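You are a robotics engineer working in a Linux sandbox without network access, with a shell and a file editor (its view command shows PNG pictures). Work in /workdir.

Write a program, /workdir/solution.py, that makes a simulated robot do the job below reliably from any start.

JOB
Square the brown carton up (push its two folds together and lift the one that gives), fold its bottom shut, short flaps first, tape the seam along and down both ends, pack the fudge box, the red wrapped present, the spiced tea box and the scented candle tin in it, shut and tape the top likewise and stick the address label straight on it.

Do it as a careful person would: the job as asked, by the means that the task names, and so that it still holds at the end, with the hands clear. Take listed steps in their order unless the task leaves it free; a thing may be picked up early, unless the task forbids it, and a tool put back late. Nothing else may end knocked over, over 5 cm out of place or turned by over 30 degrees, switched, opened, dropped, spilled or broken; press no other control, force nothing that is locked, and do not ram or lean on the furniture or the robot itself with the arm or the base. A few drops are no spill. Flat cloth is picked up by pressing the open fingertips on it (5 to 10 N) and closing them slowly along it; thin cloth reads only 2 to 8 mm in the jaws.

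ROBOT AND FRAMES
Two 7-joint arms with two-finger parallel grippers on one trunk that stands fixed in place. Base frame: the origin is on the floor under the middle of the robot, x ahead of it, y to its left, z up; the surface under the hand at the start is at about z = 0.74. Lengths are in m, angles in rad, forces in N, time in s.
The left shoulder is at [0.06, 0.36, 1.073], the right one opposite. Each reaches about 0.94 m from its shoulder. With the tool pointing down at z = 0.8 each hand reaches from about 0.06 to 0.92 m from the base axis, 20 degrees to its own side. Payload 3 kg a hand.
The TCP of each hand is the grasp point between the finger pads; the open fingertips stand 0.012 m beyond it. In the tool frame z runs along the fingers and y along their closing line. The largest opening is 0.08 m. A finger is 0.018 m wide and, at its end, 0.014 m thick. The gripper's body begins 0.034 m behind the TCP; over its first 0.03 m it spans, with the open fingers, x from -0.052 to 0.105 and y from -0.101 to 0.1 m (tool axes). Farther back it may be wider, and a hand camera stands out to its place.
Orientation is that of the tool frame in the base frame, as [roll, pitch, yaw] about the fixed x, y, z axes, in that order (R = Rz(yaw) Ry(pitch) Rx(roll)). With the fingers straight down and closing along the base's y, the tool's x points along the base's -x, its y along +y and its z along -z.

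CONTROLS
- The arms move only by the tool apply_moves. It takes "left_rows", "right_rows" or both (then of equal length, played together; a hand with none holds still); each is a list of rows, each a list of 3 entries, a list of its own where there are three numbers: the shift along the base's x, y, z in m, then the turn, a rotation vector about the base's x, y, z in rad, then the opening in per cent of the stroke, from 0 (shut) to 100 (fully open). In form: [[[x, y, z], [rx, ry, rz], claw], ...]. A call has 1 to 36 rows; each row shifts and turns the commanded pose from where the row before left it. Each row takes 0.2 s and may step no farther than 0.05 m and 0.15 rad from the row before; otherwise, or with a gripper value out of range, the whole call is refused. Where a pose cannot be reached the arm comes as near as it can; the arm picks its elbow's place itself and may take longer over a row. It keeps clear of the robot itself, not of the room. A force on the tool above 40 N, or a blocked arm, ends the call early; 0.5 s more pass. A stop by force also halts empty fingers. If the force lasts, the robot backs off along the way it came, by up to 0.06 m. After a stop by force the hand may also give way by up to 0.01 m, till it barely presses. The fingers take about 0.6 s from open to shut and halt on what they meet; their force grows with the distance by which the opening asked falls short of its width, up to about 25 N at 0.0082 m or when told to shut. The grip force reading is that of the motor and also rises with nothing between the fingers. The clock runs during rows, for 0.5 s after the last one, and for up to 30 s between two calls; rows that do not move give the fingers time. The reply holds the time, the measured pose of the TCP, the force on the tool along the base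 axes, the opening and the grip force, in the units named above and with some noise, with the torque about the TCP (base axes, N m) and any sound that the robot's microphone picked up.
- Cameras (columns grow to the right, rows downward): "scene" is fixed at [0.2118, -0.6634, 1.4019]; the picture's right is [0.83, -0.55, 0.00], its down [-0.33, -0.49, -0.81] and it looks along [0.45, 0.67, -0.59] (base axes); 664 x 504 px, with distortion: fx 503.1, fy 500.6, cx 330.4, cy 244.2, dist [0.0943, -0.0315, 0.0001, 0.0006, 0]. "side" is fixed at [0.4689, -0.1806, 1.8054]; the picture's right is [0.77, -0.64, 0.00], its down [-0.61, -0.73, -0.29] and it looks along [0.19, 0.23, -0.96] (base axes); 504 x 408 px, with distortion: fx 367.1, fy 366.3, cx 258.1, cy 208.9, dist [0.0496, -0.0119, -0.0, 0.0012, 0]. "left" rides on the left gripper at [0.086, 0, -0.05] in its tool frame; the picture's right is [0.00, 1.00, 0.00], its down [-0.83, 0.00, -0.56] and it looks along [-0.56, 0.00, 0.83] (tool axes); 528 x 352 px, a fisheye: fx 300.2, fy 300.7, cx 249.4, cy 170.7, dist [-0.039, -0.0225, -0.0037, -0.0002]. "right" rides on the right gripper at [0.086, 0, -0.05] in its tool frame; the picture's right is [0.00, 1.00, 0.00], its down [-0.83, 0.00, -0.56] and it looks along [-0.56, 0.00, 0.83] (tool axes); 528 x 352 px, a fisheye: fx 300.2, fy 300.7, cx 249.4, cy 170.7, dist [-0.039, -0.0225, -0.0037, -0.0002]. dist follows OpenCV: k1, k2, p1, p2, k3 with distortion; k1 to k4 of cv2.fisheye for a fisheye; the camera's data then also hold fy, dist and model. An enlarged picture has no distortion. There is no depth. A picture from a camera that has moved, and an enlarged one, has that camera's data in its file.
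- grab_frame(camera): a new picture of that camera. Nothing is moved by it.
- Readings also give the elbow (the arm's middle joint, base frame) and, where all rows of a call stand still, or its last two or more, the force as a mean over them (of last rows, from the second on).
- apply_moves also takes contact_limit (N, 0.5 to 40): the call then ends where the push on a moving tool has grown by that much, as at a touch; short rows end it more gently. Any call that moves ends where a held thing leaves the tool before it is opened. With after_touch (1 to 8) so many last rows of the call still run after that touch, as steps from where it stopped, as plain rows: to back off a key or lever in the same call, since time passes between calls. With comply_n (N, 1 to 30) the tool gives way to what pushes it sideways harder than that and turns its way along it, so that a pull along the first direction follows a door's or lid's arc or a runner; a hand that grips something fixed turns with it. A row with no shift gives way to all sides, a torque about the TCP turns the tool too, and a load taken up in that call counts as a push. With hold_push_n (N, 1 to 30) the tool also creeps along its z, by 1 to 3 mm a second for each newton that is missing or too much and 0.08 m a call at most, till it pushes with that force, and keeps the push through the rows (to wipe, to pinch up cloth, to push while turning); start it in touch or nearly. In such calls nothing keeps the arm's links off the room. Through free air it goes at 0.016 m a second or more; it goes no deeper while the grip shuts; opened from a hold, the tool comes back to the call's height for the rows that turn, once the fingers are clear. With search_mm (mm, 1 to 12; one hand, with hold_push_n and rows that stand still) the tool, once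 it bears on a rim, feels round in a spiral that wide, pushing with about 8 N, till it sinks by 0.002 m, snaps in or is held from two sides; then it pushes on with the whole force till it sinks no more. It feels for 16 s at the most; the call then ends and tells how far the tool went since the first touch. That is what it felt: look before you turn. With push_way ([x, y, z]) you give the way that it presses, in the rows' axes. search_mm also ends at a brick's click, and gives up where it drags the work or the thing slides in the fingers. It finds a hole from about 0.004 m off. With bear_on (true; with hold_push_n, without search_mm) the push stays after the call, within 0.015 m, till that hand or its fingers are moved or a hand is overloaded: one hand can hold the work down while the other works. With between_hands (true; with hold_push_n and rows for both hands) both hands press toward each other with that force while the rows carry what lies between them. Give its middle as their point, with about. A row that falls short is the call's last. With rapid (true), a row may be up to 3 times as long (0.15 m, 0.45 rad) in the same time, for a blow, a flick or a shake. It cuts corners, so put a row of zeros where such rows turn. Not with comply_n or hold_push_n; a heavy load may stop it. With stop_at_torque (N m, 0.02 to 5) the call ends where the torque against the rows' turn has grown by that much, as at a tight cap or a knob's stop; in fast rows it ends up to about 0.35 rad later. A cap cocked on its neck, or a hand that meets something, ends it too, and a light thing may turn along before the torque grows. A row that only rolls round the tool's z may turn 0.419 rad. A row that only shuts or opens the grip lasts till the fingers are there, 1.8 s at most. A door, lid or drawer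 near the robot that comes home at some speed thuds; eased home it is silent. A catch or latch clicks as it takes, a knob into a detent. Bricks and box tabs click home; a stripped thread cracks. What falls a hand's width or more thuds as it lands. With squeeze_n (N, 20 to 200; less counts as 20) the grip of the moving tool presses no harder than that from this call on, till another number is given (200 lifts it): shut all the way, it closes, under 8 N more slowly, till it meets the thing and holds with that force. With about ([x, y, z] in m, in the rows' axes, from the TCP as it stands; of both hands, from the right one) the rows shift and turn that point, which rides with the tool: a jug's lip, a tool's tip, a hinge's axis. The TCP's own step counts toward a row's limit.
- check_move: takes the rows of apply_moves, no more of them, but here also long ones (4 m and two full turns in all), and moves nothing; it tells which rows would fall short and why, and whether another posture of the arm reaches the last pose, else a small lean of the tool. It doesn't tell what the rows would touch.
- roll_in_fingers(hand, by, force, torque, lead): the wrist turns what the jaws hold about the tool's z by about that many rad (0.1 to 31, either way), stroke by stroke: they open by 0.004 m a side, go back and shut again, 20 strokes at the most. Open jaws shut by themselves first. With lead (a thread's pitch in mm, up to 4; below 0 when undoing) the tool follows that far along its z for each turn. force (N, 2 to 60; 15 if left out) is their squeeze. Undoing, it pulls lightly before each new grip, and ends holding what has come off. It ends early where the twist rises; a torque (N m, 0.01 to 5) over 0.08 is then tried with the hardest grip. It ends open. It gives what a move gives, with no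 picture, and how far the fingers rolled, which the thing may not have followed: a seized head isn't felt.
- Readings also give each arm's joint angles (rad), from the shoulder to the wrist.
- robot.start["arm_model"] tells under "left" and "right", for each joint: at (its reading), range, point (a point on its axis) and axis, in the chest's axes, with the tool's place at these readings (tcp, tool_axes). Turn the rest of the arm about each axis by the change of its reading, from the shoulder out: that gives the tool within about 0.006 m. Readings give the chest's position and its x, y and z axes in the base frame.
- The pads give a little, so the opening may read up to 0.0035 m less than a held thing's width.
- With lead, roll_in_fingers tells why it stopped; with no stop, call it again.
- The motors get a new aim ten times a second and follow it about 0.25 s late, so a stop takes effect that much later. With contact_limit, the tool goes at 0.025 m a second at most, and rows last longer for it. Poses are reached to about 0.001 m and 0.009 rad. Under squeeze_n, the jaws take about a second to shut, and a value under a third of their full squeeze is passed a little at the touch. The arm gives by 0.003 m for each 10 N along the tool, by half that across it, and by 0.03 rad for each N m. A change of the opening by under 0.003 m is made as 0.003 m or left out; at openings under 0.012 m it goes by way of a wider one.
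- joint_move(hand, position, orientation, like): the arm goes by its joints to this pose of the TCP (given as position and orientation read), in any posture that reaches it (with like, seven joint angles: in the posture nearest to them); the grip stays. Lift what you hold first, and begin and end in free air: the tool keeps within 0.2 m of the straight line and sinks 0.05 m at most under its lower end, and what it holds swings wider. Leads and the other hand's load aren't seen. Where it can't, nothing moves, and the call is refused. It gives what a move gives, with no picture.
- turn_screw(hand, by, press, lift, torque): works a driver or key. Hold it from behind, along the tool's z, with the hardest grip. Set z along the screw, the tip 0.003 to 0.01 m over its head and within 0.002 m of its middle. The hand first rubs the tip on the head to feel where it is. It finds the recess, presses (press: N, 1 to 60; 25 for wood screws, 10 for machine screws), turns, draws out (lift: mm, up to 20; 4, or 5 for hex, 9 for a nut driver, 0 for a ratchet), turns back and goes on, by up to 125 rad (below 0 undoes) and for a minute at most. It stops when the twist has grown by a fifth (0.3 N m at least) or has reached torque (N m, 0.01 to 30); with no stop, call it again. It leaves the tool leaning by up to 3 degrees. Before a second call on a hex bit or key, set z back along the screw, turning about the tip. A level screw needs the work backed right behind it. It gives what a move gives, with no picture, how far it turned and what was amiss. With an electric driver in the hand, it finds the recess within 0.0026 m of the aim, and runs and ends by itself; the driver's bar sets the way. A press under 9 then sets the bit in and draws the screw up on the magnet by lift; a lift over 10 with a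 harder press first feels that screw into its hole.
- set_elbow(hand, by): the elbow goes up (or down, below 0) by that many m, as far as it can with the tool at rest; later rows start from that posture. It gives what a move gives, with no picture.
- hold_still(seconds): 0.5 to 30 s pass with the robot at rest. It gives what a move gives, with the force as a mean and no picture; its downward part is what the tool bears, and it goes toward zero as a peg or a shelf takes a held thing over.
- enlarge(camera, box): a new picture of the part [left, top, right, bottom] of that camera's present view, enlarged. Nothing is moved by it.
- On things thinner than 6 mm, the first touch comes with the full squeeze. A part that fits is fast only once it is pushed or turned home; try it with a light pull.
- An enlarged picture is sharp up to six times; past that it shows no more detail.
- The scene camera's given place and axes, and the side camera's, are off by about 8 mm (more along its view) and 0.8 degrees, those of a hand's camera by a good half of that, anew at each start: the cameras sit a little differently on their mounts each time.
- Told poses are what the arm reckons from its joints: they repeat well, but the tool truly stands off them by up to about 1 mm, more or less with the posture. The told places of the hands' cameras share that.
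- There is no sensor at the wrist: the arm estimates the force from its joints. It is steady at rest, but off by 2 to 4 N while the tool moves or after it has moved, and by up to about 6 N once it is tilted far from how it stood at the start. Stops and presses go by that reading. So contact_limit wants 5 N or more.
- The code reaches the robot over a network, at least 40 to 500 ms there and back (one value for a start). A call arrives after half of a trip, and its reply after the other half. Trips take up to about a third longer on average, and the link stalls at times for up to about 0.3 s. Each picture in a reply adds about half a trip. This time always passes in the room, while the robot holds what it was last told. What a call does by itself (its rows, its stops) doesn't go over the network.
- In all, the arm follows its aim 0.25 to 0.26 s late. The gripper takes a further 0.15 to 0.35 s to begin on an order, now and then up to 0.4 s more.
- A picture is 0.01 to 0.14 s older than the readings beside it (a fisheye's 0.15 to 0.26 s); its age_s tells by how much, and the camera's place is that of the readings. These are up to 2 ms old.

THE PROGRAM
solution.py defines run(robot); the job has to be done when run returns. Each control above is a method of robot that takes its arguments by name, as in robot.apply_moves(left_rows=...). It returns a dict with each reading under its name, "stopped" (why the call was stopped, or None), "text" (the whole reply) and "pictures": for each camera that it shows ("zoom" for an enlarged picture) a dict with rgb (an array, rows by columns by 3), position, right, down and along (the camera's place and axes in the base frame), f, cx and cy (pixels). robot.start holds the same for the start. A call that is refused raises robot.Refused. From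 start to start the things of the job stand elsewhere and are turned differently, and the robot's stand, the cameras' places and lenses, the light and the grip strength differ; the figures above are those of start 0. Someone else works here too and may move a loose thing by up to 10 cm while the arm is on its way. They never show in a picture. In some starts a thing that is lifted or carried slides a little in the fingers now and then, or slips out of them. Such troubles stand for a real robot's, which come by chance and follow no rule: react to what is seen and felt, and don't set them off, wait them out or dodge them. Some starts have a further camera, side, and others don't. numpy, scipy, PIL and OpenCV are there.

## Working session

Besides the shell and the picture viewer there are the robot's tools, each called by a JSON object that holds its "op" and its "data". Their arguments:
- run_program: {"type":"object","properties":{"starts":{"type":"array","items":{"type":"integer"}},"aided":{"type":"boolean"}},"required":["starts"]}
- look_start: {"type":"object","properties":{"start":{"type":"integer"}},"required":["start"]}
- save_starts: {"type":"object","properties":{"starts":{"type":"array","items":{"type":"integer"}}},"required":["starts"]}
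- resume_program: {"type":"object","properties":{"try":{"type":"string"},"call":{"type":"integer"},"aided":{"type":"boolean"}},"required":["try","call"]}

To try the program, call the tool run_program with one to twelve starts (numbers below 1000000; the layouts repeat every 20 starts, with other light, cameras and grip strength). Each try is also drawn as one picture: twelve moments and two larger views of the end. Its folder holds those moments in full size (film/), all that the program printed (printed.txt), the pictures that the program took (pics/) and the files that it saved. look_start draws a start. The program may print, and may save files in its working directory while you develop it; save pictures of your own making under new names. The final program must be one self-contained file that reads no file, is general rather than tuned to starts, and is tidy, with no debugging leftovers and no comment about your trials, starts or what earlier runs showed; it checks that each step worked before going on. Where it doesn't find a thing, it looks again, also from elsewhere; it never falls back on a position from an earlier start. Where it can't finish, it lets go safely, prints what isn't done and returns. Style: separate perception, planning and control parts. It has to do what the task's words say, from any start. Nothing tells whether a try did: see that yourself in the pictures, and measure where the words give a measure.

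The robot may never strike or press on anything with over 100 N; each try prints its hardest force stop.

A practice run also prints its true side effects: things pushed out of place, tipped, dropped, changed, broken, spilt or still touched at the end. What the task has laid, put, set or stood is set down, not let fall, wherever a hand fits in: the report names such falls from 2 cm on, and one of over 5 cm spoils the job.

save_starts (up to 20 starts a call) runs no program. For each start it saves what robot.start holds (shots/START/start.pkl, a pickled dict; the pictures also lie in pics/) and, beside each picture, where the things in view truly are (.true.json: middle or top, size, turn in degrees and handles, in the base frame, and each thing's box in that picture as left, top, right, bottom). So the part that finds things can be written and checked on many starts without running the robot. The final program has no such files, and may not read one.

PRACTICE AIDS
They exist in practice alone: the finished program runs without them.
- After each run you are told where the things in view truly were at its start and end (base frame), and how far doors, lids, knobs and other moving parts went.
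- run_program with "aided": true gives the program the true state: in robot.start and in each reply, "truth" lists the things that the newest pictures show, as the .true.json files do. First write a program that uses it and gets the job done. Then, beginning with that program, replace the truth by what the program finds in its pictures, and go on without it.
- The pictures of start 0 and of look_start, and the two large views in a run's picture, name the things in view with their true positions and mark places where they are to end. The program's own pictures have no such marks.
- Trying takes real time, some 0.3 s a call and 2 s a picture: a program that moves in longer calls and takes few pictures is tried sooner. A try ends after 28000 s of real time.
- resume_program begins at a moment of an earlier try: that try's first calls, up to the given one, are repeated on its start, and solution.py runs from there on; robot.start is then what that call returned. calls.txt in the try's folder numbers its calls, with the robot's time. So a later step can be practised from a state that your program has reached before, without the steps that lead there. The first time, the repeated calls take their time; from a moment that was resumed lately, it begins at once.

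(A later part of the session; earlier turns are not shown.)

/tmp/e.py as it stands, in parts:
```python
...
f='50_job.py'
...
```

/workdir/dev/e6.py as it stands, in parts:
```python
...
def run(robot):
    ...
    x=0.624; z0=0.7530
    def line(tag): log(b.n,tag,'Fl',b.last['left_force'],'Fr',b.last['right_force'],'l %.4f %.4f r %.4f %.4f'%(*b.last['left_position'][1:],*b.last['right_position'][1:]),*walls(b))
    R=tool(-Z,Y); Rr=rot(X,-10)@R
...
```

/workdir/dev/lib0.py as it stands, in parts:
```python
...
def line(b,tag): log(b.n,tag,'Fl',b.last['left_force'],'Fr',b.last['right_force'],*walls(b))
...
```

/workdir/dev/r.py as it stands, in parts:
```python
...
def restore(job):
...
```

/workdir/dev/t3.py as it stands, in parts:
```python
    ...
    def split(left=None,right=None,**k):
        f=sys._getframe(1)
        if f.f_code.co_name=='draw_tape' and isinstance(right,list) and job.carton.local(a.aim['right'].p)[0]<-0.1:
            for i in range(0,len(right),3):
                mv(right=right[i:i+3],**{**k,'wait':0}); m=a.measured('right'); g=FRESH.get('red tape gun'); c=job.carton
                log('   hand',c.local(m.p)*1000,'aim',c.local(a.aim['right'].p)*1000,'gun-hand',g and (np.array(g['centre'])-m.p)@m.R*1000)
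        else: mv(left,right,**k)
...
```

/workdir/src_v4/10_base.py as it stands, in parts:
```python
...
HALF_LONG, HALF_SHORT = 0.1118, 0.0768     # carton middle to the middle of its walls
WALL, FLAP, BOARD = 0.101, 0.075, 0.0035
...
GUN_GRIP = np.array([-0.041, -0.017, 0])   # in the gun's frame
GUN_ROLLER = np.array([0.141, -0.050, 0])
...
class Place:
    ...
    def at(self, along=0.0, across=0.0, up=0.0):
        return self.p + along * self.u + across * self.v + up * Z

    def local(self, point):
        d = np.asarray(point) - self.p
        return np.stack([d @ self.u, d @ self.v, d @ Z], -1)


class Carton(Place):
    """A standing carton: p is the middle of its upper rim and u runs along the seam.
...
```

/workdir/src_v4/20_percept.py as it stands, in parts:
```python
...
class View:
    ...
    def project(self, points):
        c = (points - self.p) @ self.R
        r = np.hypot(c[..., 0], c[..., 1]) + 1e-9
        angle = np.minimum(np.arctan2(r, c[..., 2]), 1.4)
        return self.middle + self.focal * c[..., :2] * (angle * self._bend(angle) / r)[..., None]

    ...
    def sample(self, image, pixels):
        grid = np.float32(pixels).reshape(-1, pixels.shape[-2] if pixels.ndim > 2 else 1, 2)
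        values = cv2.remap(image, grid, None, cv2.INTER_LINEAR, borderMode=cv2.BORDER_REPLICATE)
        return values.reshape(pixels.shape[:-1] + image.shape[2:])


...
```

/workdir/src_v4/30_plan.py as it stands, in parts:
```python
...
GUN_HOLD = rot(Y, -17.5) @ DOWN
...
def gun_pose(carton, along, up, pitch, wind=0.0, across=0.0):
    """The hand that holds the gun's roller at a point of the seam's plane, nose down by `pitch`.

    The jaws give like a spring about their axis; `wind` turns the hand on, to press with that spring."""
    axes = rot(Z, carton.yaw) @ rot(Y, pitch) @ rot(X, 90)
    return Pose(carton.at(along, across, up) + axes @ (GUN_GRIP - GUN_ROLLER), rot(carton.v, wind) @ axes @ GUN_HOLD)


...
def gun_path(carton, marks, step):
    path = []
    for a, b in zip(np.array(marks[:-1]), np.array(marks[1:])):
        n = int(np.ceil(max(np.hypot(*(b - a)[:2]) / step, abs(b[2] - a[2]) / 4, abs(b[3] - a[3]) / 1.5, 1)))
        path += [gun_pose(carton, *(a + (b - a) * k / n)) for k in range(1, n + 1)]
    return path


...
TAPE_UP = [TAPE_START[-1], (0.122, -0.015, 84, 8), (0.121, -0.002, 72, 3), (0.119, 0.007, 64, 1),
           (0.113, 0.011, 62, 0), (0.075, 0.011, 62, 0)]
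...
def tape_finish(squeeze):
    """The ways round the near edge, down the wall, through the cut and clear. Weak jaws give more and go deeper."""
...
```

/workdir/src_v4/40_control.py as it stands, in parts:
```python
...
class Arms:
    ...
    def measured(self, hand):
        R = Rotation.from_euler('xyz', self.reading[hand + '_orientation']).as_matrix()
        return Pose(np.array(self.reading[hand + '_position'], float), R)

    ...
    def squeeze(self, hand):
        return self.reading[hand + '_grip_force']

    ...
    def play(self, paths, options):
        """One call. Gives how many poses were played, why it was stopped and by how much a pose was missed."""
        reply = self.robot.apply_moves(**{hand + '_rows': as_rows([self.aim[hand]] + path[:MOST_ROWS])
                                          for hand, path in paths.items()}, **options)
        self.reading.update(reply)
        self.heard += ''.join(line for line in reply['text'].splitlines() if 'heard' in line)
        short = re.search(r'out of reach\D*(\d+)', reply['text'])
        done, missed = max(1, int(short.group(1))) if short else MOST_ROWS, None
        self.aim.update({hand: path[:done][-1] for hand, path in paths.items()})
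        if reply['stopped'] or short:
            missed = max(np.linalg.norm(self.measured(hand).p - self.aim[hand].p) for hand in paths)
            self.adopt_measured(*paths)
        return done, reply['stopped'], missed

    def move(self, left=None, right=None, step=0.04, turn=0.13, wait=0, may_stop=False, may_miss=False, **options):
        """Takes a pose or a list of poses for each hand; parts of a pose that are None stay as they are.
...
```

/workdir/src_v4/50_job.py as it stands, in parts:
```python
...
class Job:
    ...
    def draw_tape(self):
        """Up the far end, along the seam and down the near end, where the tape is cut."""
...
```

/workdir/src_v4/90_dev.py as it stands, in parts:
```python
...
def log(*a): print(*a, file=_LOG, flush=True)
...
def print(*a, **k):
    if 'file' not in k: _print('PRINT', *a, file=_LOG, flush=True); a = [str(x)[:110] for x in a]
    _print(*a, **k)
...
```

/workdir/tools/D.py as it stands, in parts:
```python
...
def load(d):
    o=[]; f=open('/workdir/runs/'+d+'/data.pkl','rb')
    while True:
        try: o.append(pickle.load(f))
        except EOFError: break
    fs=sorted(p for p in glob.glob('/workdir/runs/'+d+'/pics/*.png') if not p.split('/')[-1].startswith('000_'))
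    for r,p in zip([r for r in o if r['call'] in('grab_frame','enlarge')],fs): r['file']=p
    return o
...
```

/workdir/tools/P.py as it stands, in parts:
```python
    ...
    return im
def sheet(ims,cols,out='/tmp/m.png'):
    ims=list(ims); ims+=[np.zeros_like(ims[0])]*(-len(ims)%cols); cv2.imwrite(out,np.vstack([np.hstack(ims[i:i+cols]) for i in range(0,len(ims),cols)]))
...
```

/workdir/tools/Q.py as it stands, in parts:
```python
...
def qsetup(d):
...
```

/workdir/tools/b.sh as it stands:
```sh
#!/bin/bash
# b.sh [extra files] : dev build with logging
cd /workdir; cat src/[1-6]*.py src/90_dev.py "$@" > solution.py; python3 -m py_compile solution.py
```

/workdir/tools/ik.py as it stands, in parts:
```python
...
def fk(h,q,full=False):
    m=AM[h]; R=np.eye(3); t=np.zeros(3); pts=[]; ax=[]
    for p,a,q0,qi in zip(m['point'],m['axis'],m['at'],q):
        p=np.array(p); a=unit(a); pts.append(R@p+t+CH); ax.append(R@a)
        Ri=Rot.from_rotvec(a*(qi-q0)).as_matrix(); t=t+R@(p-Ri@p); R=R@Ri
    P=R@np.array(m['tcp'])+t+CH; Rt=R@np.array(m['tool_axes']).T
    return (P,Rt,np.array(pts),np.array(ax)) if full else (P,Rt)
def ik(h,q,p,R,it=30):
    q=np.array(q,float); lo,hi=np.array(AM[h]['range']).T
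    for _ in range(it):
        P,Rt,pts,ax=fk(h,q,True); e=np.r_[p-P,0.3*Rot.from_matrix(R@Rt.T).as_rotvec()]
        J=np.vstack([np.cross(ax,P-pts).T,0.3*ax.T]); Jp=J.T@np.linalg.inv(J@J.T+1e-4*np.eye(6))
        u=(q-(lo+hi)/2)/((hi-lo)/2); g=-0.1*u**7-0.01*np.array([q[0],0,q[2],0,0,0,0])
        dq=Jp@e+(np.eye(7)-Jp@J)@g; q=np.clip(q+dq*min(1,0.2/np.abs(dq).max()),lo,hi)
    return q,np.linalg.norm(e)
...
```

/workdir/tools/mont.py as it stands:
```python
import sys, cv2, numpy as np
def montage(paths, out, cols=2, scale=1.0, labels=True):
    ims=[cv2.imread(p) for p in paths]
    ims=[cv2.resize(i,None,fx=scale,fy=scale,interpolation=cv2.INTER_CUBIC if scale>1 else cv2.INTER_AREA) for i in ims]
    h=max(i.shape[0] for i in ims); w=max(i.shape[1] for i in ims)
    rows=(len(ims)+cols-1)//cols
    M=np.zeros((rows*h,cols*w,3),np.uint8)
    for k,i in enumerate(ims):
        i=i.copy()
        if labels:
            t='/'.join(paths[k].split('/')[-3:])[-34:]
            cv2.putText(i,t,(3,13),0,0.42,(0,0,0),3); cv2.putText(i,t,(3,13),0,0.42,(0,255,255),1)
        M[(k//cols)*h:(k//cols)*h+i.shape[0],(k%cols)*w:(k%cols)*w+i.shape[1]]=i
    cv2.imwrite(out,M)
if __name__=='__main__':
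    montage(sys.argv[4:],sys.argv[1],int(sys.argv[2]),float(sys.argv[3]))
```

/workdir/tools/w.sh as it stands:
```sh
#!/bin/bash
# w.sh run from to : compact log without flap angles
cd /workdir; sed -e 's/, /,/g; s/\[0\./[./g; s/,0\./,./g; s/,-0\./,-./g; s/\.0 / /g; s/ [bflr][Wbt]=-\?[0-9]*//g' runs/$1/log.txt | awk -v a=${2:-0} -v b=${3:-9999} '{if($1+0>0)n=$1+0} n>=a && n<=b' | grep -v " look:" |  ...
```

```bash
cd /workdir; cat tools/Q.py | head -40; cat tools/res.py; sed -n 1,60p src/20_percept.py
```

```text
# offline views of a run made without the dev build
import sys; sys.path.insert(0,'/workdir/tools'); from P import *
def qsetup(d):
    F=sorted(glob.glob('/workdir/runs/%s/pics/*.png'%d)); F=[f for f in F if not f.split('/')[-1].startswith('000') and f.endswith(('left.png','right.png'))]
    hand=lambda f:f[:-4].split('_')[-1]
    f='/workdir/runs/%s/mounts2.pkl'%d
    if not os.path.exists(f):
        m=find_mounts([View(hand(x),picture(x)) for x in F[:12]])
        w={h:table_white([View(h,picture(x),m[h]) for x in F[:12] if hand(x)==h]) for h in HANDS}; pickle.dump((m,w),open(f,'wb'))
    m,w=pickle.load(open(f,'rb'))
    def V(x):
        if isinstance(x,int): x=[y for y in F if int(y.split('/')[-1].split('_')[0])==x][0]
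        return View(hand(x),picture(x),m[hand(x)],w[hand(x)])
    return F,V
# res.py run call : prints dev code that restores the Job's state of that run at that call
import sys,re; sys.path.insert(0,'/workdir/tools'); from D import *
d,n=sys.argv[1],int(sys.argv[2]); D=load(d); r=[x for x in D if x['n']==n][0]
print('CALL0=%d'%n); print('def restore(job):')
for k in('mounts','whites'): print('    job.eyes.%s={h:np.array(v) for h,v in %r.items()}'%(k,{h:v.tolist() for h,v in r[k].items()}))
num=r'(-?[0-9.]+)'; seen={}; first={}
for l in open('/workdir/runs/%s/log.txt'%d):
    if l[0].isdigit() and int(l.split()[0])>n: break
    m=re.match(r'SEE carton .*\] \[ *%s +%s +%s *\] y%s s%s (\[.*?\])'%((num,)*5),l)
    if m: seen['c']=m.groups()
    m=re.match(r'SEE ([a-z ]+?) [0-9. ]+\[.*\] \[ *%s +%s +%s *\] %s'%((num,)*4),l)
    if m and m.group(1)!='carton': seen[m.group(1)]=m.groups()[1:]; first.setdefault(m.group(1),m.groups()[1:])
if 'c' in seen: print('    job.carton=Carton((%s,%s,%s),%s,%s,zip(FLAPS,%s))'%seen.pop('c'))
print('    T={getattr(t,"name",t):t for t in (FLAT,GUN,LABEL,*ITEMS)}')
for k,v in seen.items():
    if k!='upturned tape gun': print('    job.places[T[%r]]=Place((%s,%s,%s),%s,T[%r])'%(k,*v,k))
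print('    job.gun_home=Place((%s,%s,%s),%s,GUN)'%first['tape gun'])
# ====================================================================== perception

CLEAR_ROWS = 256    # below this row a hand camera sees its own fingers
CLEAR_EDGE = 0.04   # change of log colour per pixel


class View:
    """A picture of a hand camera. `mount` is how that camera sits off its told place."""

    def __init__(self, hand, picture, mount=np.zeros(6), white=np.zeros(3)):
        self.hand, self.picture, self.rgb = hand, picture, np.asarray(picture['rgb'], np.uint8)
        self.told_R = Rotation.from_matrix(np.column_stack([picture[k] for k in ('right', 'down', 'along')])).as_matrix()
        self.told_p = np.array(picture['position'], float)
        self.p, self.R = self.placed(mount)
        self.focal = np.array([picture['f'], picture['fy']])
        self.middle = np.array([picture['cx'], picture['cy']])
        self.log = np.log(cv2.GaussianBlur(self.rgb.astype(np.float32), (0, 0), 0.8) + 12) - np.float32(white)
        self.colour = self.log @ np.float32([[1, 0, 0], [-1, 1, 1], [0, -1, 0]])    # red-green, green-blue, light
        gx, gy = (cv2.Sobel(self.colour, -1, *order) * np.float32([1.5, 1.5, 1]) / 8 for order in ((1, 0), (0, 1)))
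        # an edge's squared contrast, as a vector at twice the angle of its normal
        self.edges = np.dstack([(gx * gx - gy * gy).sum(-1), (2 * gx * gy).sum(-1)])
        clipped = self.edges / (np.linalg.norm(self.edges, axis=-1, keepdims=True) + CLEAR_EDGE ** 2)
        self.wide_edges = cv2.GaussianBlur(clipped, (0, 0), 1.8)

    def placed(self, mount):
        return self.told_p + self.told_R @ mount[:3], self.told_R @ Rotation.from_rotvec(mount[3:]).as_matrix()

    def _bend(self, angle):
        k, square = self.picture['dist'], angle * angle
        return 1 + square * (k[0] + square * (k[1] + square * (k[2] + square * k[3])))

    def project(self, points):
        c = (points - self.p) @ self.R
        r = np.hypot(c[..., 0], c[..., 1]) + 1e-9
        angle = np.minimum(np.arctan2(r, c[..., 2]), 1.4)
        return self.middle + self.focal * c[..., :2] * (angle * self._bend(angle) / r)[..., None]

    def sights(self, pixels):
        """Unit rays in the camera's own axes."""
        flat = (pixels - self.middle) / self.focal
        angle = r = np.linalg.norm(flat, axis=-1, keepdims=True) + 1e-9
        for _ in range(8):
            angle = r / self._bend(angle)
        return np.concatenate([flat * np.sin(angle) / r, np.cos(angle)], -1)

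    def shows(self, pixels, rows=CLEAR_ROWS):
        x, y = pixels[..., 0], pixels[..., 1]
        return (x > 3) & (x < self.rgb.shape[1] - 4) & (y > 3) & (y < rows) & (np.hypot(x - 255, y - 171) < 285)

    def trace(self, points, directions):
        """Where points on edges appear, and the edges' normals there."""
        pixels = self.project(points)
        along = self.project(points + 0.001 * directions) - pixels
        return pixels, along[..., ::-1] * [1, -1] / (np.linalg.norm(along, axis=-1, keepdims=True) + 1e-9)

    def sample(self, image, pixels):
        grid = np.float32(pixels).reshape(-1, pixels.shape[-2] if pixels.ndim > 2 else 1, 2)
        values = cv2.remap(image, grid, None, cv2.INTER_LINEAR, borderMode=cv2.BORDER_REPLICATE)
        return values.reshape(pixels.shape[:-1] + image.shape[2:])
```

```bash
cd /workdir; grep EXC runs/078_start60/log.txt; cat > /tmp/w.py <<'E'
import sys; sys.path.insert(0,'/workdir/tools'); from Q import *
import re
rows=[]
for d in sys.argv[1:]:
    F,V=qsetup(d)
    L=open('/workdir/runs/%s/log.txt'%d).read().split('===== 10')[0]
    m=re.findall(r'SEE carton .*\] \[ *(\S+) +(\S+) +(\S+) *\] y(\S+) s(\S+) \[90, 90, 90, 90',L)[-1]; m=[float(x) for x in m]
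    c=Carton(m[:3],m[3],m[4]); ims=[]
    for end,hand,b in((-1,'left',-50),(1,'right',115)):
        fs=[f for f in F if f.endswith(hand+'.png') and abs(np.degrees(np.arctan2(*json.load(open(f[:-3]+'json'))['along'][1::-1]))-b)<1.5]
        v=V(fs[-1]); a,z=np.meshgrid(np.arange(-0.045,0.045,0.0004),np.arange(0.008,-0.108,-0.0004))
        P=c.at(end*(HALF_LONG+BOARD/2))+a[...,None]*c.v+z[...,None]*Z
        col=v.sample(cv2.GaussianBlur(v.colour,(0,0),0.7),v.project(P)); o=col[...,:2].sum(-1); o-=np.median(o[60:230,:30])
        g=cv2.applyColorMap(np.uint8(np.clip(o/0.9*255+20,0,255)),cv2.COLORMAP_TURBO)
        for k in range(0,101,20): cv2.line(g,(0,int(20+k*2.5)),(12,int(20+k*2.5)),(255,255,255),1)
        cv2.putText(g,d[-2:]+' '+('near' if end<0 else 'far'),(16,14),0,0.45,(255,255,255),1); ims.append(g)
    rows+=ims
rows+=[rows[0]*0]*(-len(rows)%6)
cv2.imwrite('/tmp/m.png',np.vstack([np.hstack(rows[i:i+6]) for i in range(0,len(rows),6)]))
E
python3 /tmp/w.py 078_start53 078_start58 078_start59 078_start61 078_start62 078_start65
```

```text
EXC error("OpenCV(4.12.0) /io/opencv/modules/imgproc/src/imgwarp.cpp:1713: error: (-215:Assertion failed) dst.cols < SHRT_MAX && dst.rows < SHRT_MAX && src.cols < SHRT_MAX && src.rows < SHRT_MAX in functi [('play', 1698), ('<lambda>', 1625), ('pack', 1564), ('repeat', 1146), ('<lambda>', 1564), ('carry_in', 1543), ('hover_over', 1200), ('find', 1182), ('search', 1189), ('_f', 1711), ('find', 574), ('locate', 1709), ('locate', 403), ('colour_share', 316), ('sample', 217)]
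```

View /tmp/m.png

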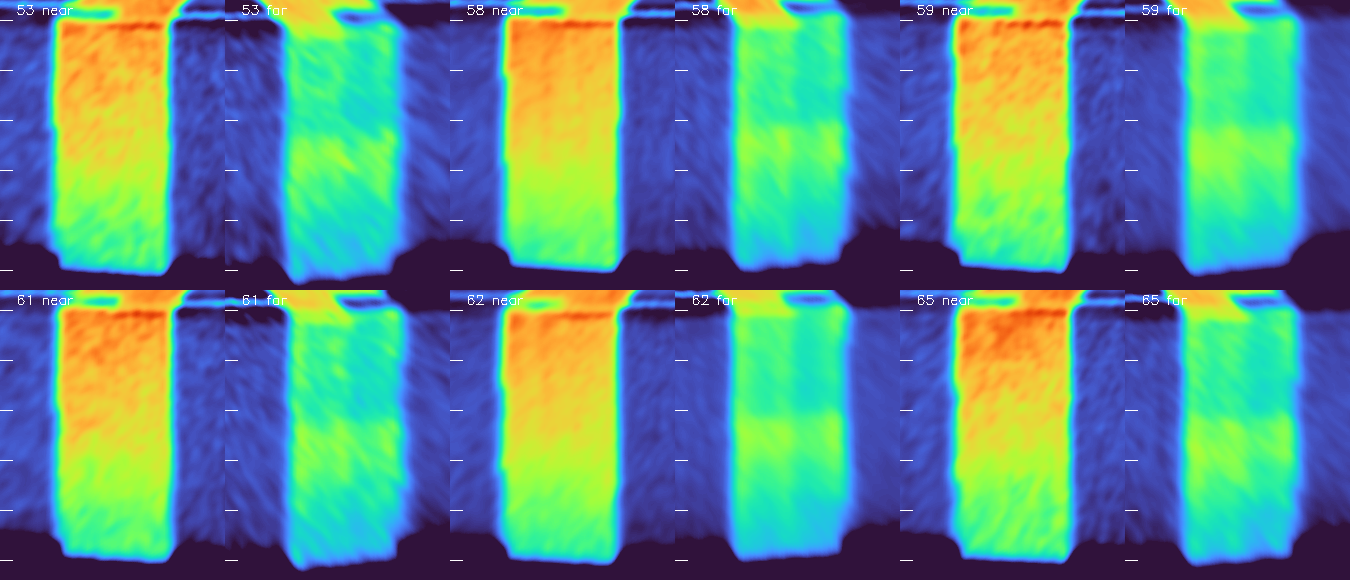

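```bash
cd /workdir; grep "^30[0-6] " runs/078_start61/log.txt | cut -c1-90; python3 tools/res.py 078_start61 302 > dev/r.py; cat > dev/t4.py <<'E'
def main(job, steps):
    restore(job); arms, c = job.arms, job.carton
    arms.aim['right'] = arms.aim['right']._replace(grip=0)
    over, down, cut, leave = tape_finish(arms.squeeze('right'))
    for pose in gun_path(c, down, 0.004):
        arms.move(right=pose)
        m = arms.measured('right'); axes = m.R @ GUN_HOLD.T
        log('ROLLER', c.local(m.p - axes @ (GUN_GRIP - GUN_ROLLER)), arms.heard)
    arms.move(right=gun_pose(c, -0.14, -0.05, 10), step=0.004); log(arms.heard)
    arms.move(right=gun_pose(c, -0.16, -0.05, 10), step=0.004); log(arms.heard)
    arms.robot.enlarge(camera='scene', box=[200, 150, 460, 350])
    arms.robot.grab_frame(camera='right')
E
tools/b.sh dev/r.py dev/t4.py
```

```text
300 t631 hold_top:1426 L[1, -1, 1] o48.0 R[0, 1, 5] o22.2 q-0.28 g29 | C[0.619, -0.01, 0.7
301 t634 hold_top:1427 L[-5, 3, 20] o48.0 R[1, 2, 3] o22.2 q-0.35 g30 | C[0.619, -0.01, 0.
302 t640 draw_tape:1444 L[3, -1, 18] o48.0 R[-11, 3, -6] o22.2 q0.93 g29 | C[0.621, -0.011
303 t644 draw_tape:1444 L[2, 1, 20] o48.0 R[-11, 2, -4] o22.8 q1.12 g29 | C[0.621, -0.011,
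304 t647 draw_tape:1444 L[2, 1, 20] o48.0 R[-5, 3, -3] o22.5 q0.89 g29 | C[0.621, -0.011, 
305 t651 draw_tape:1444 L[1, 1, 21] o48.0 R[1, 1, -4] o22.2 q0.40 g29 | C[0.621, -0.011, 0
306 t656 draw_tape:1445 L[1, 0, 0] o48.0 R[0, 3, -5] o22.2 q0.35 g29 | C[0.62, -0.01, 0.79
```

{"op": "resume_program", "data": {"try": "078_start61", "call": 302, "aided": true}}

```text
start 61: the program ran to its end; ended at 656 s after 18 calls; force stops 0; side effects: parcel front top is still touched; tape gun is still touched; picture: runs/079_start61/film.png
truly, at the start (base frame, m): brown carton middle [0.631, -0.094, 0.742], turned -76.0 degrees; fudge box middle [0.65, 0.204, 0.761], turned 5.0 degrees; brown carton inside top [0.588, -0.104, 0.818], turned -76.0 degrees; red wrapped present middle [0.54, 0.284, 0.763], turned 7.0 degrees; spiced tea box middle [0.64, 0.296, 0.765], turned 10.0 degrees; scented candle tin middle [0.552, 0.191, 0.764], turned -83.0 degrees; address label middle [0.764, 0.203, 0.815], turned -104.0 degrees; brown carton back bottom flap middle [0.581, -0.261, 0.751], turned to 0.0 degrees (shut 90.0, open 0.0); brown carton back wall middle [0.667, -0.239, 0.751], turned to 178.0 degrees (shut 90.0, open 0.0); brown carton right bottom flap middle [0.593, -0.294, 0.744], turned to -0.0 degrees (shut 90.0, open 0.0); red tape gun middle [0.649, -0.42, 0.769], turned 10.0 degrees; brown carton back top flap middle [0.753, -0.218, 0.751], turned to 0.0 degrees (shut 90.0, open 0.0); brown carton right top flap middle [0.758, -0.253, 0.744], turned to -0.0 degrees (shut 90.0, open 0.0); plywood mat middle [0.596, 0.243, 0.743], turned -83.0 degrees; brown carton front bottom flap middle [0.545, -0.115, 0.742], turned to 0.0 degrees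 (shut 90.0, open 0.0); brown carton left bottom flap middle [0.54, -0.08, 0.748], turned to 0.0 degrees (shut 90.0, open 0.0)
truly, at the end (base frame, m): brown carton middle [0.621, -0.011, 0.792], turned -10.0 degrees; fudge box middle [0.675, -0.102, 0.762], turned -100.0 degrees; brown carton inside top [0.608, -0.087, 0.748], turned -10.0 degrees; red wrapped present middle [0.548, -0.079, 0.764], turned -102.0 degrees; spiced tea box middle [0.61, -0.109, 0.762], turned -101.0 degrees; scented candle tin middle [0.619, -0.045, 0.762], turned 177.0 degrees; address label middle [0.764, 0.203, 0.815], turned -104.0 degrees; brown carton right top flap middle [0.684, -0.101, 0.839], turned to 90.0 degrees (shut 90.0, open 0.0); red tape gun middle [0.329, -0.042, 0.864], turned -11.0 degrees; brown carton front top flap middle [0.615, -0.049, 0.843], turned to 90.3 degrees (shut 90.0, open 0.0); brown carton back top flap middle [0.608, -0.126, 0.843], turned to 90.3 degrees (shut 90.0, open 0.0); brown carton right wall middle [0.722, -0.106, 0.792], turned to 87.5 degrees (shut 90.0, open 0.0); brown carton back wall middle [0.601, -0.163, 0.792], turned to 92.5 degrees (shut 90.0, open 0.0); brown carton front bottom flap middle [0.615, -0.049, 0.742], turned to 90.0 degrees (shut 90.0, open 0.0); brown carton left top flap middle [0.539, -0.073, 0.839], turned to 90.0 degrees (shut 90.0, open 0.0); brown carton back bottom flap middle [0.608, -0.126, 0.742], turned to 90.0 degrees (shut 90.0, open 0.0)
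truly, parts that move: brown carton back bottom flap turns from 90 (shut) to 0 (open) degrees: 0 at the start, -62.1 to 90.3 on the way, 90 at the end; brown carton back wall turns from 90 (shut) to 0 (open) degrees: 178 at the start, 45 to 178 on the way, 92.5 at the end; brown carton right bottom flap turns from 90 (shut) to 0 (open) degrees: -0 at the start, -0 to 124.8 on the way, 89.7 at the end; brown carton back top flap turns from 90 (shut) to 0 (open) degrees: 0 at the start, -62.6 to 90.3 on the way, 90.3 at the end; brown carton right top flap turns from 90 (shut) to 0 (open) degrees: -0 at the start, -72.5 to 124.9 on the way, 90 at the end; brown carton front bottom flap turns from 90 (shut) to 0 (open) degrees: 0 at the start, -78.5 to 90.3 on the way, 90 at the end; brown carton left bottom flap turns from 90 (shut) to 0 (open) degrees: 0 at the start, 0 to 123.7 on the way, 89.7 at the end; brown carton left top flap turns from 90 (shut) to 0 (open) degrees: 0 at the start, -85.6 to 123 on the way, 90 at the end
```

```bash
cd /workdir; grep -v "^3[0-9][0-9] " runs/079_start61/log.txt | cut -c1-120; ls runs/079_start61/pics | tail -8
```

```text
ROLLER [-0.1206 -0.0012 -0.0063] heard: rip
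ROLLER [-0.1191 -0.0008 -0.0093] 
ROLLER [-0.1185 -0.0004 -0.0132] 
ROLLER [-0.1186 -0.0007 -0.0165] 
ROLLER [-0.1185 -0.0003 -0.021 ] heard: rip
ROLLER [-0.1184 -0.0002 -0.0227] 
ROLLER [-0.1185  0.0001 -0.0283] 
ROLLER [-0.1185 -0.0005 -0.0311] 
ROLLER [-0.1184  0.0003 -0.0351] heard: snap, rip
ROLLER [-0.1184  0.0003 -0.0382] 
ROLLER [-0.1184 -0.0004 -0.0422] 
ROLLER [-0.1184 -0.0005 -0.0459] heard: rip
ROLLER [-0.1186  0.0002 -0.0501] 
ROLLER [-0.1185 -0.0001 -0.0533] 


362_zoom.json
362_zoom.png
363_right.json
363_right.png
```

```bash
cd /workdir; python3 tools/mont.py /tmp/m.png 2 1 runs/079_start61/pics/362_zoom.png runs/079_start61/pics/363_right.png; python3 -c "
import cv2; print(cv2.imread('/tmp/m.png').shape)"
```

```text
(504, 1328, 3)
```

View /tmp/m.png

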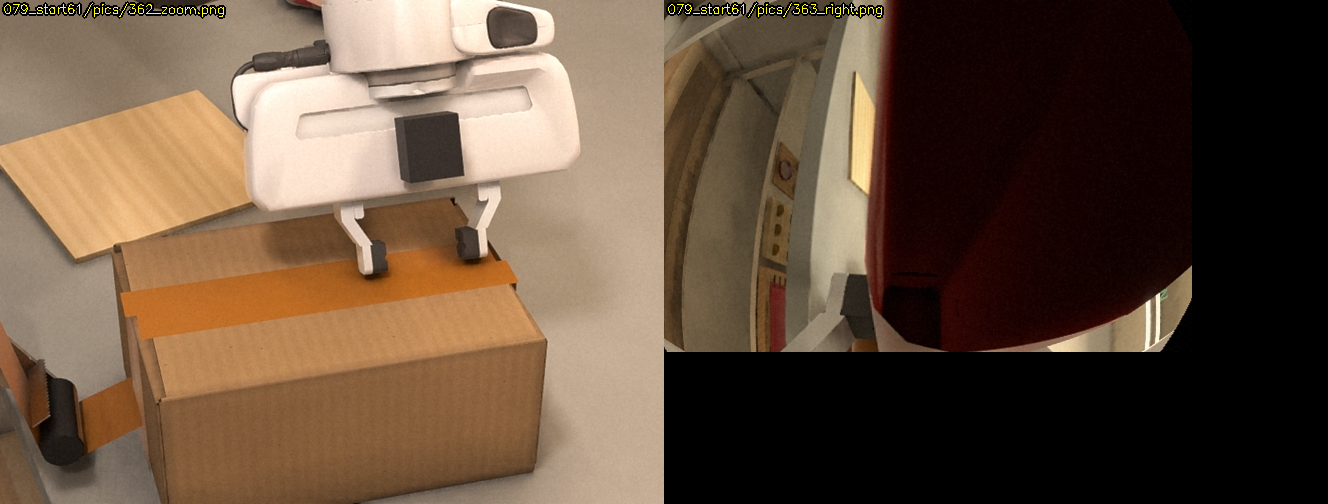

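```bash
cd /workdir; grep "^\(28[5-9]\|29[0-9]\) " runs/078_start61/log.txt | sed -e 's/ L\[.*heard/ heard/; s/ L\[.*//' | tr '\n' ';'; echo;  grep "^\(9[0-9]\|10[0-9]\|11[0-4]\) " runs/078_start61/log.txt | sed -e 's/ L\[.*heard/ heard/; s/ L\[.*//' | tr '\n' ';'
```

```text
285 t593 fetch_gun:1415;286 t595 fetch_gun:1419;287 t600 fetch_gun:1420;288 t601 fetch_gun:1420;289 t604 draw_tape:1432;290 t605 draw_tape:1433;291 t608 draw_tape:1435 heard: rip;292 t614 draw_tape:1439 heard: rip, rip, rip;293 t617 hold_top:1424;294 t618 hold_top:1425;295 t619 hold_top:1426;296 t622 hold_top:1427;297 t627 draw_tape:1441 heard: rip, rip, rip;298 t629 hold_top:1424;299 t630 hold_top:1425;
90 t208 hover_over:1201;92 t211 fetch_gun:1414;93 t212 fetch_gun:1415;94 t214 fetch_gun:1419;95 t219 fetch_gun:1420;96 t222 draw_tape:1432;97 t223 draw_tape:1433;98 t226 draw_tape:1435 heard: rip;99 t232 draw_tape:1439 heard: rip, rip, rip;100 t235 hold_top:1424;101 t236 hold_top:1425;102 t237 hold_top:1426;103 t240 hold_top:1427;104 t245 draw_tape:1441 heard: rip, rip, rip;105 t247 hold_top:1424 heard: rip;106 t248 hold_top:1425;107 t249 hold_top:1426;108 t252 hold_top:1427;109 t257 draw_tape:1444;110 t258 draw_tape:1444;111 t260 draw_tape:1444 heard: rip;112 t263 draw_tape:1444 heard: rip, rip;113 t267 draw_tape:1444;114 t271 draw_tape:1444 heard: snap;
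```

```bash
cd /workdir; python3 tools/res.py 078_start61 288 > dev/r.py; cat > dev/t4.py <<'E'
TAPE_READY = (0.142, -0.020, 86, 0)
TAPE_START = [TAPE_READY, (0.122, -0.020, 86, 0), (0.122, -0.020, 86, 8)]
TAPE_UP[0] = TAPE_START[-1]
_finish = tape_finish
def tape_finish(s): return _finish(s)[:1]
def main(job, steps):
    restore(job); arms, c = job.arms, job.carton
    arms.aim['right'] = arms.aim['right']._replace(grip=0)
    arms.travel = lambda **k: None
    job.draw_tape()
    over, down, cut, leave = _finish(arms.squeeze('right'))
    for pose in gun_path(c, down, 0.004):
        arms.move(right=pose)
        m = arms.measured('right'); axes = m.R @ GUN_HOLD.T
        log('ROLLER', c.local(m.p - axes @ (GUN_GRIP - GUN_ROLLER)), arms.heard)
E
tools/b.sh dev/r.py dev/t4.py
```

```text
(no output)
```

{"op": "resume_program", "data": {"try": "078_start61", "call": 288, "aided": true}}

```text
start 61: the program ran to its end; ended at 651 s after 28 calls; force stops 0; side effects: parcel front top is still touched; tape gun is still touched; picture: runs/080_start61/film.png
truly, at the start (base frame, m): brown carton middle [0.631, -0.094, 0.742], turned -76.0 degrees; fudge box middle [0.65, 0.204, 0.761], turned 5.0 degrees; brown carton inside top [0.588, -0.104, 0.818], turned -76.0 degrees; red wrapped present middle [0.54, 0.284, 0.763], turned 7.0 degrees; spiced tea box middle [0.64, 0.296, 0.765], turned 10.0 degrees; scented candle tin middle [0.552, 0.191, 0.764], turned -83.0 degrees; address label middle [0.764, 0.203, 0.815], turned -104.0 degrees; brown carton back bottom flap middle [0.581, -0.261, 0.751], turned to 0.0 degrees (shut 90.0, open 0.0); brown carton back wall middle [0.667, -0.239, 0.751], turned to 178.0 degrees (shut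 90.0, open 0.0); brown carton right bottom flap middle [0.593, -0.294, 0.744], turned to -0.0 degrees (shut 90.0, open 0.0); red tape gun middle [0.649, -0.42, 0.769], turned 10.0 degrees; brown carton back top flap middle [0.753, -0.218, 0.751], turned to 0.0 degrees (shut 90.0, open 0.0); brown carton right top flap middle [0.758, -0.253, 0.744], turned to -0.0 degrees (shut 90.0, open 0.0); plywood mat middle [0.596, 0.243, 0.743], turned -83.0 degrees; brown carton front bottom flap middle [0.545, -0.115, 0.742], turned to 0.0 degrees (shut 90.0, open 0.0); brown carton left bottom flap middle [0.54, -0.08, 0.748], turned to 0.0 degrees (shut 90.0, open 0.0)
truly, at the end (base frame, m): brown carton middle [0.621, -0.011, 0.792], turned -10.0 degrees; fudge box middle [0.675, -0.102, 0.762], turned -100.0 degrees; brown carton inside top [0.608, -0.086, 0.748], turned -10.0 degrees; red wrapped present middle [0.548, -0.079, 0.764], turned -102.0 degrees; spiced tea box middle [0.609, -0.109, 0.762], turned -101.0 degrees; scented candle tin middle [0.619, -0.045, 0.762], turned 177.0 degrees; address label middle [0.764, 0.203, 0.815], turned -104.0 degrees; brown carton right top flap middle [0.683, -0.101, 0.839], turned to 90.0 degrees (shut 90.0, open 0.0); red tape gun middle [0.363, -0.048, 0.859], turned -10.0 degrees; brown carton front top flap middle [0.614, -0.048, 0.843], turned to 90.3 degrees (shut 90.0, open 0.0); brown carton back top flap middle [0.608, -0.125, 0.843], turned to 90.3 degrees (shut 90.0, open 0.0); brown carton right wall middle [0.721, -0.106, 0.792], turned to 87.5 degrees (shut 90.0, open 0.0); brown carton back wall middle [0.601, -0.163, 0.792], turned to 92.5 degrees (shut 90.0, open 0.0); brown carton front bottom flap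 middle [0.614, -0.048, 0.742], turned to 90.0 degrees (shut 90.0, open 0.0); brown carton left top flap middle [0.539, -0.073, 0.839], turned to 90.0 degrees (shut 90.0, open 0.0); brown carton back bottom flap middle [0.608, -0.125, 0.742], turned to 90.0 degrees (shut 90.0, open 0.0)
truly, parts that move: brown carton back bottom flap turns from 90 (shut) to 0 (open) degrees: 0 at the start, -62.1 to 90.3 on the way, 90 at the end; brown carton back wall turns from 90 (shut) to 0 (open) degrees: 178 at the start, 45 to 178 on the way, 92.5 at the end; brown carton right bottom flap turns from 90 (shut) to 0 (open) degrees: -0 at the start, -0 to 124.8 on the way, 89.7 at the end; brown carton back top flap turns from 90 (shut) to 0 (open) degrees: 0 at the start, -62.6 to 90.3 on the way, 90.3 at the end; brown carton right top flap turns from 90 (shut) to 0 (open) degrees: -0 at the start, -72.5 to 124.9 on the way, 90 at the end; brown carton front bottom flap turns from 90 (shut) to 0 (open) degrees: 0 at the start, -78.5 to 90.3 on the way, 90 at the end; brown carton left bottom flap turns from 90 (shut) to 0 (open) degrees: 0 at the start, 0 to 123.7 on the way, 89.7 at the end; brown carton left top flap turns from 90 (shut) to 0 (open) degrees: 0 at the start, -85.6 to 123 on the way, 90 at the end
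```

```bash
cd /workdir; grep  "ROLLER\|EXC\|PRINT" runs/080_start61/log.txt | cut -c1-120; grep "draw_tape.*heard" runs/080_start61/log.txt | sed -e 's/ L\[.*heard/ heard/'
```

```text
ROLLER [-0.1256 -0.0004 -0.0115] 
ROLLER [-0.1237 -0.0008 -0.0136] heard: rip
ROLLER [-0.1231 -0.0007 -0.0176] 
ROLLER [-0.1224 -0.0007 -0.021 ] 
ROLLER [-0.1225 -0.0007 -0.0246] 
ROLLER [-0.1225 -0.0011 -0.028 ] 
ROLLER [-0.1226 -0.0016 -0.0312] heard: rip
ROLLER [-0.1224 -0.0012 -0.035 ] 
ROLLER [-0.1227 -0.0013 -0.0384] 
ROLLER [-0.1225 -0.0011 -0.0424] heard: snap, rip
ROLLER [-0.1223 -0.0016 -0.0459] 
ROLLER [-0.1225 -0.0012 -0.0503] 
ROLLER [-0.1224 -0.0006 -0.0535] heard: rip
ROLLER [-0.1224 -0.0013 -0.057 ] 
291 t608 draw_tape:1435 heard: rip
292 t613 draw_tape:1439 heard: rip, rip, rip
297 t627 draw_tape:1441 heard: rip, rip, rip
302 t640 draw_tape:1444 heard: rip, rip
```

```bash
cd /workdir; W=200 tools/w.sh 078_start56 110 116 | cut -c1-190; echo; grep -n "left the tool" runs/078_start64/log.txt | cut -c1-60; n=$(grep -m1 "left the tool" runs/078_start64/log.txt | cut -d' ' -f1); tools/w.sh 078_start64 $((n-2)) $((n+50)) | grep -v "^SEE carton\|true_up\|joint_move" | sed -e 's/ L\[[^]]*\] o[0-9.]*//; s/ q[-0-9.]* / /; s/C\[[^]]*\] y[-0-9]* t90//' | cut -c1-130 | head -30; cat > /tmp/a.py <<'E'
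exec(open('/workdir/tools/ik.py').read())
for h in ('left',):
    P,R,pts,ax=fk(h,AM[h]['at'],True); print(np.round(pts,3),P); print(np.round((pts-P)@R,3)); print(AM[h]['range'])
    print(np.linalg.norm(pts[3]-pts[1]),np.linalg.norm(pts[5]-pts[3]))
E
python3 /tmp/a.py
```

```text
110 t278 draw_tape:1444 L[3,-1,20] o48.2 R[-5,1,-8] o22.1 q-0.12 g31 | C[.625,-.018,.866] y172 t90 gun[.437,-.065,.998] y-11 t89
111 t282 draw_tape:1444 L[1,0,21] o48.2 R[-1,0,-9] o22.1 q-0.22 g31 | C[.625,-.018,.866] y172 t90 gun[.401,-.059,1.014] y-15 t89 heard: snap
112 t286 draw_tape:1445 L[0,0,1] o48.4 R[-3,2,-9] o22.1 q-0.26 g31 | C[.624,-.017,.866] y172 t90 gun[.401,-.059,1.014] y-16 t89
113 t287 draw_tape:1445 L[-1,1,0] o48.4 R[-3,2,-9] o22.1 q-0.29 g31 | C[.624,-.017,.866] y172 t90 gun[.402,-.059,1.014] y-16 t89
114 t293 lay_gun_down:1384 L[1,0,3] o48.4 R[0,1,1] o0 q-0.11 g24 | C[.624,-.017,.866] y172 t90 gun[.567,-.67,.779] y44 t152 !! stopped in row 21 (right hand): the held thing left the tool; t
PRINT Trouble: stopped in row 21 (right hand): the held thing left the tool; the commanded pose is now the measured one
115 t294 withdraw:1163 L[1,0,3] o48.4 R[-1,0,0] o0 q-0.20 g24 | C[.624,-.017,.866] y172 t90 heard: thud
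116 t294 withdraw:1163 L[1,0,3] o48.4 R[-1,0,0] o0 q-0.19 g24 | C[.624,-.017,.866] y172 t90

343:351 t776 lay_gun_down:1384 L[-2, -1, -1] o48.2 R[3, 1, 0
344:PRINT Trouble: stopped in row 19 (right hand): the held 
349 t770 draw_tape:1445 R[0,0,-7] o22 g25 |  gun[.407,-.049,.939] y-9 t90
350 t771 draw_tape:1445 R[0,0,-7] o22 g25 |  gun[.407,-.049,.939] y-9 t90
351 t776 lay_gun_down:1384 R[3,1,0] o0 g19 |  gun[.698,-.414,.769] y33 t0 !! stopped in row 19 (right hand): the held t
PRINT Trouble: stopped in row 19 (right hand): the held thing left the tool; the commanded pose is now the measured one
352 t777 withdraw:1163 R[2,1,0] o0 g20 |  gun[.698,-.414,.769] y33 t0
353 t778 withdraw:1163 R[3,1,0] o0 g19 |  gun[.698,-.414,.769] y33 t0
===== 10 stick the label on
361 t796 lay_label:1578 R[0,2,0] o80 g0 |  lab[.763,.218,.815] y-95 t0
SEE address label  1 ['e1.00 c1.00'] [.7637 0.218  0.815 ] -5.3 err [ 0.7 -0.   0. ] -0.3
364 t807 hover_over:1201 R[0,0,0] o80 g0 |  lab[.763,.218,.815] y-95 t0
SEE address label  1 ['e0.97 c1.00'] [.7613 0.2179 0.815 ] -5.6 err [-1.7 -0.1  0. ] -0.6
366 t809 peel_label:1571 R[-1,0,0] o80 g0 |  lab[.763,.218,.815] y-95 t0
367 t811 peel_label:1572 R[0,0,0] o80 g0 |  lab[.763,.218,.818] y-95 t0
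368 t814 peel_label:1573 R[0,0,0] o80 g0 |  lab[.729,.22,.842] y-96 t28
369 t817 lay_label:1580 R[0,1,0] o80 g0 |  lab[.63,-.056,.918] y-101 t47
370 t822 lay_label:1581 R[1,1,0] o80 g0 |  lab[.624,-.054,.857] y-101 t0
371 t827 lay_label:1583 R[0,0,0] o0 g20 |  lab[.624,-.054,.857] y-100 t0
372 t830 lay_label:1584 R[-3,-2,9] o0 g20 |  lab[.624,-.054,.857] y-100 t0
373 t832 lay_label:1585 R[-3,-2,10] o0 g20 |  lab[.622,-.054,.855] y-100 t0
374 t834 lay_label:1586 R[-3,-1,10] o0 g20 |  lab[.619,-.053,.846] y-100 t0
375 t837 lay_label:1587 R[0,-1,8] o0 g19 |  lab[.619,-.053,.846] y-100 t0
376 t838 lay_label:1588 R[0,0,-2] o0 g20 |  lab[.619,-.053,.846] y-100 t0
377 t844 lay_label:1589 R[0,1,1] o0 g20 |  lab[.619,-.053,.846] y-100 t0
378 t845 lay_label:1589 R[0,1,0] o0 g20 |  lab[.619,-.053,.846] y-100 t0
379 t849 lay_label:1593 R[-1,1,1] o0 g20 |  lab[.619,-.053,.846] y-100 t0
380 t857 lay_label:1594 R[0,1,2] o0 g20 |  lab[.62,-.053,.845] y-100 t0
381 t858 lay_label:1594 R[1,1,2] o0 g20 |  lab[.62,-.053,.845] y-100 t0
SEE address label  2 ['e0.99 c1.00'] [ 0.6195 -0.0535  0.8442] -10.3 err [-0.5 -0.5 -0.8] -0.3
===== 11 put the tape gun back
SEE tape gun  6 ['e0.97 c1.00','e0.53 c0.74'] [ 0.6977 -0.4133  0.769 ] 33.3 err [-0.3  0.7  0. ] 0.3 stale
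[[ 0.06   0.36   1.073]
 [ 0.06   0.36   1.073]
 [-0.023  0.374  1.377]
 [ 0.053  0.35   1.399]
 [ 0.384  0.255  1.21 ]
 [ 0.384  0.255  1.21 ]
 [ 0.468  0.232  1.103]] [0.4679 0.2324 1.0027]
[[ 0.408  0.128 -0.069]
 [ 0.408  0.128 -0.069]
 [ 0.492  0.142 -0.373]
 [ 0.416  0.118 -0.395]
 [ 0.085  0.023 -0.207]
 [ 0.085  0.023 -0.207]
 [ 0.    -0.    -0.1  ]]
[[-2.86234, 2.86234], [-1.72788, 1.72788], [-2.86234, 2.86234], [0.10472, 3.03687], [-2.86234, 2.86234], [-0.57596, 3.12414], [-3.64774, 2.07694]]
0.32663781165076405 0.39279497196374596
```

```bash
cd /workdir; grep -H "left the tool" runs/0[4-7]*/log.txt | grep -v PRINT | sed -e 's/runs.//; s/.log.txt:/ /; s/ L\[[^]]*\] o[0-9.]* R\[[^]]*\] o[0-9.]* q[-0-9.]*//; s/| C.*gun\[/gun[/; s/the held.*//; s/!! stopped in//' | cut -c1-150 | tail -24; grep -H "left the tool" runs/075*/printed.txt | cut -c1-90
```

```text
066_start7 210 t503 tape:623 g22 | C[0.599, -0.008, 0.792] y-14.0 t90 bW=92 bb=90 bt=90 fb=90 ft=90 lW=88 lb=90 lt=90 rt=90  row 4 (right hand): 
066_start7 <run_path>.Trouble: a move was stopped: stopped in row 4 (right hand): 
069_start33 166 t347 pack:715 g0 | C[0.593, -0.014, 0.792] y-11.0 t90 bt=-62 fb=90 ft=-63 lW=88 lb=90 lt=-64 red w[0.529, 0.293, 0.763] y0.0 t0  row 3
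069_start33 EXC Trouble('a move was stopped: stopped in row 3 (left hand): 
070_start38 246 t554 fetch_gun:1245 g25 | C[0.596, -0.01, 0.792] y-10.0 t90 bW=92 bb=90 bt=90 fb=90 ft=90 lW=88 lb=90 lt=90 rt=90  row 5 (right hand):
070_start39 249 t572 take_gun:1240 g30 gun[0.606, -0.458, 0.769] y24.0 t0  row 7 (right hand): 
070_start40 94 t248 fetch_gun:1245 g16 | C[0.619, -0.008, 0.866] y169.0 t90 bW=92 bb=90 bt=-1 fb=90 ft=3 lb=90 rW=88 rb=90 rt=0  row 14 (right hand): 
071_start38 280 t631 flip_gun:1333 g27 | C[0.596, -0.011, 0.792] y-10.0 t90 bW=92 bb=90 bt=90 fb=90 ft=90 lW=88 lb=90 lt=90 rt=90  row 3 (right hand):
074_start40 135 t360 flip_gun:1348 g17 | C[0.619, -0.009, 0.866] y169.0 t90 bW=92 bb=90 bt=-1 fb=90 ft=3 lb=90 rW=88 rb=90 rt=0  row 5 (right hand): 
078_start56 114 t293 lay_gun_down:1384 g24 gun[0.567, -0.67, 0.779] y44.0 t152  row 21 (right hand): 
078_start64 351 t776 lay_gun_down:1384 g19 gun[0.698, -0.414, 0.769] y33.0 t0  row 19 (right hand): 
runs/075_start54/printed.txt:Trouble: stopped in row 5 (left hand): the held thing left th
runs/075_start56/printed.txt:Trouble: stopped in row 7 (right hand): the held thing left t
runs/075_start56/printed.txt:Trouble: stopped in row 6 (right hand): the held thing left t
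```

```bash
cd /workdir; cat tools/D.py; cat > /tmp/a.py <<'E'
import sys; sys.path.insert(0,'/workdir/tools'); from D import *
from scipy.spatial.transform import Rotation as Ro
for d in sys.argv[1:]:
    D=load(d); out=[]; prev=None
    for x in D:
        g=x['fresh'].get('red tape gun'); who=x['who'][0].split(':') if x['who'] else ['']
        if x['call']=='apply_moves' and g and who[0] in('fetch_gun','draw_tape','lay_gun_down'):
            R=Ro.from_euler('xyz',x['right_orientation']).as_matrix(); q=np.round((np.array(g['centre'])-x['right_position'])@R*1000).astype(int)
            if who[1] in('1419','1420','1441','1445','1384') and who[1]!=prev: out.append('%s%s%s'%('\n   ' if who[1]=='1419' and out else '',who[1][-2:],str(q.tolist()).replace(' ','')))
            prev=who[1]
    print(d[-2:],' '.join(out))
E
python3 /tmp/a.py 078_start{40,46,53,56,58,59,60,61,62,63,64,65}
```

```text
import pickle, glob, json, numpy as np, cv2
def load(d):
    o=[]; f=open('/workdir/runs/'+d+'/data.pkl','rb')
    while True:
        try: o.append(pickle.load(f))
        except EOFError: break
    fs=sorted(p for p in glob.glob('/workdir/runs/'+d+'/pics/*.png') if not p.split('/')[-1].startswith('000_'))
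    for r,p in zip([r for r in o if r['call'] in('grab_frame','enlarge')],fs): r['file']=p
    return o
def picture(path):
    p=json.load(open(path[:-4]+'.json')); p['rgb']=cv2.imread(path)[:,:,::-1].copy(); return p
40 19[-37,17,14] 20[-38,18,13] 41[-41,19,13] 45[-42,17,12] 84[-41,18,15]
46 19[-37,17,13] 20[-37,17,13] 41[-39,17,12] 45[-39,17,13] 84[-40,18,12]
53 19[-38,18,13] 20[-37,18,14] 41[-40,19,14] 45[-42,17,13] 84[-42,18,14] 
   19[-38,18,13] 20[-37,17,12] 41[-40,19,12] 45[-42,17,12] 84[-43,18,12]
56 19[-38,17,11] 20[-37,17,12] 41[-39,17,11] 45[-40,16,11] 84[132,-232,240]
58 19[-38,17,12] 20[-37,17,12] 41[-40,17,12] 45[-41,17,13] 84[-39,17,14] 
   19[-37,17,13] 20[-38,18,13] 41[-40,18,12] 45[-39,17,13] 84[-39,17,14]
59 19[-38,18,11] 20[-37,17,13] 41[-41,17,12] 45[-41,16,11] 84[-40,18,12] 
   19[-37,19,13] 20[-37,17,14] 41[-40,18,13] 45[-40,16,13] 84[-40,18,13]
60 19[-38,18,15] 20[-38,18,14] 41[-40,19,14] 45[-42,17,14] 84[-41,17,15]
61 19[-39,17,13] 20[-39,18,13] 41[-41,18,12] 45[-41,17,12] 84[-41,17,13] 
   19[-39,17,12] 20[-39,17,11] 41[-41,17,12] 45[-41,16,12] 84[-41,18,12]
62 19[-40,17,13] 20[-40,18,13] 41[-42,17,13] 45[-42,18,13] 84[-42,17,14] 
   19[-39,17,13] 20[-39,17,13] 41[-41,17,13] 45[-41,17,13] 84[-41,17,14]
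63 19[-37,18,12] 20[-37,16,13] 41[-40,16,12] 45[-40,17,12] 84[-39,18,13]
64 19[-38,17,12] 20[-37,17,13] 41[-40,18,13] 45[-41,17,11] 84[-40,18,14] 
   19[-37,17,12] 20[-36,17,12] 41[-40,18,13] 45[-40,17,13] 84[-1,4,277]
65 19[-40,18,13] 20[-39,18,14] 41[-41,18,13] 45[-41,16,14] 84[-41,17,14] 
   19[-39,18,13] 20[-39,18,13] 41[-40,18,13] 45[-41,17,13] 84[-41,18,13]
```

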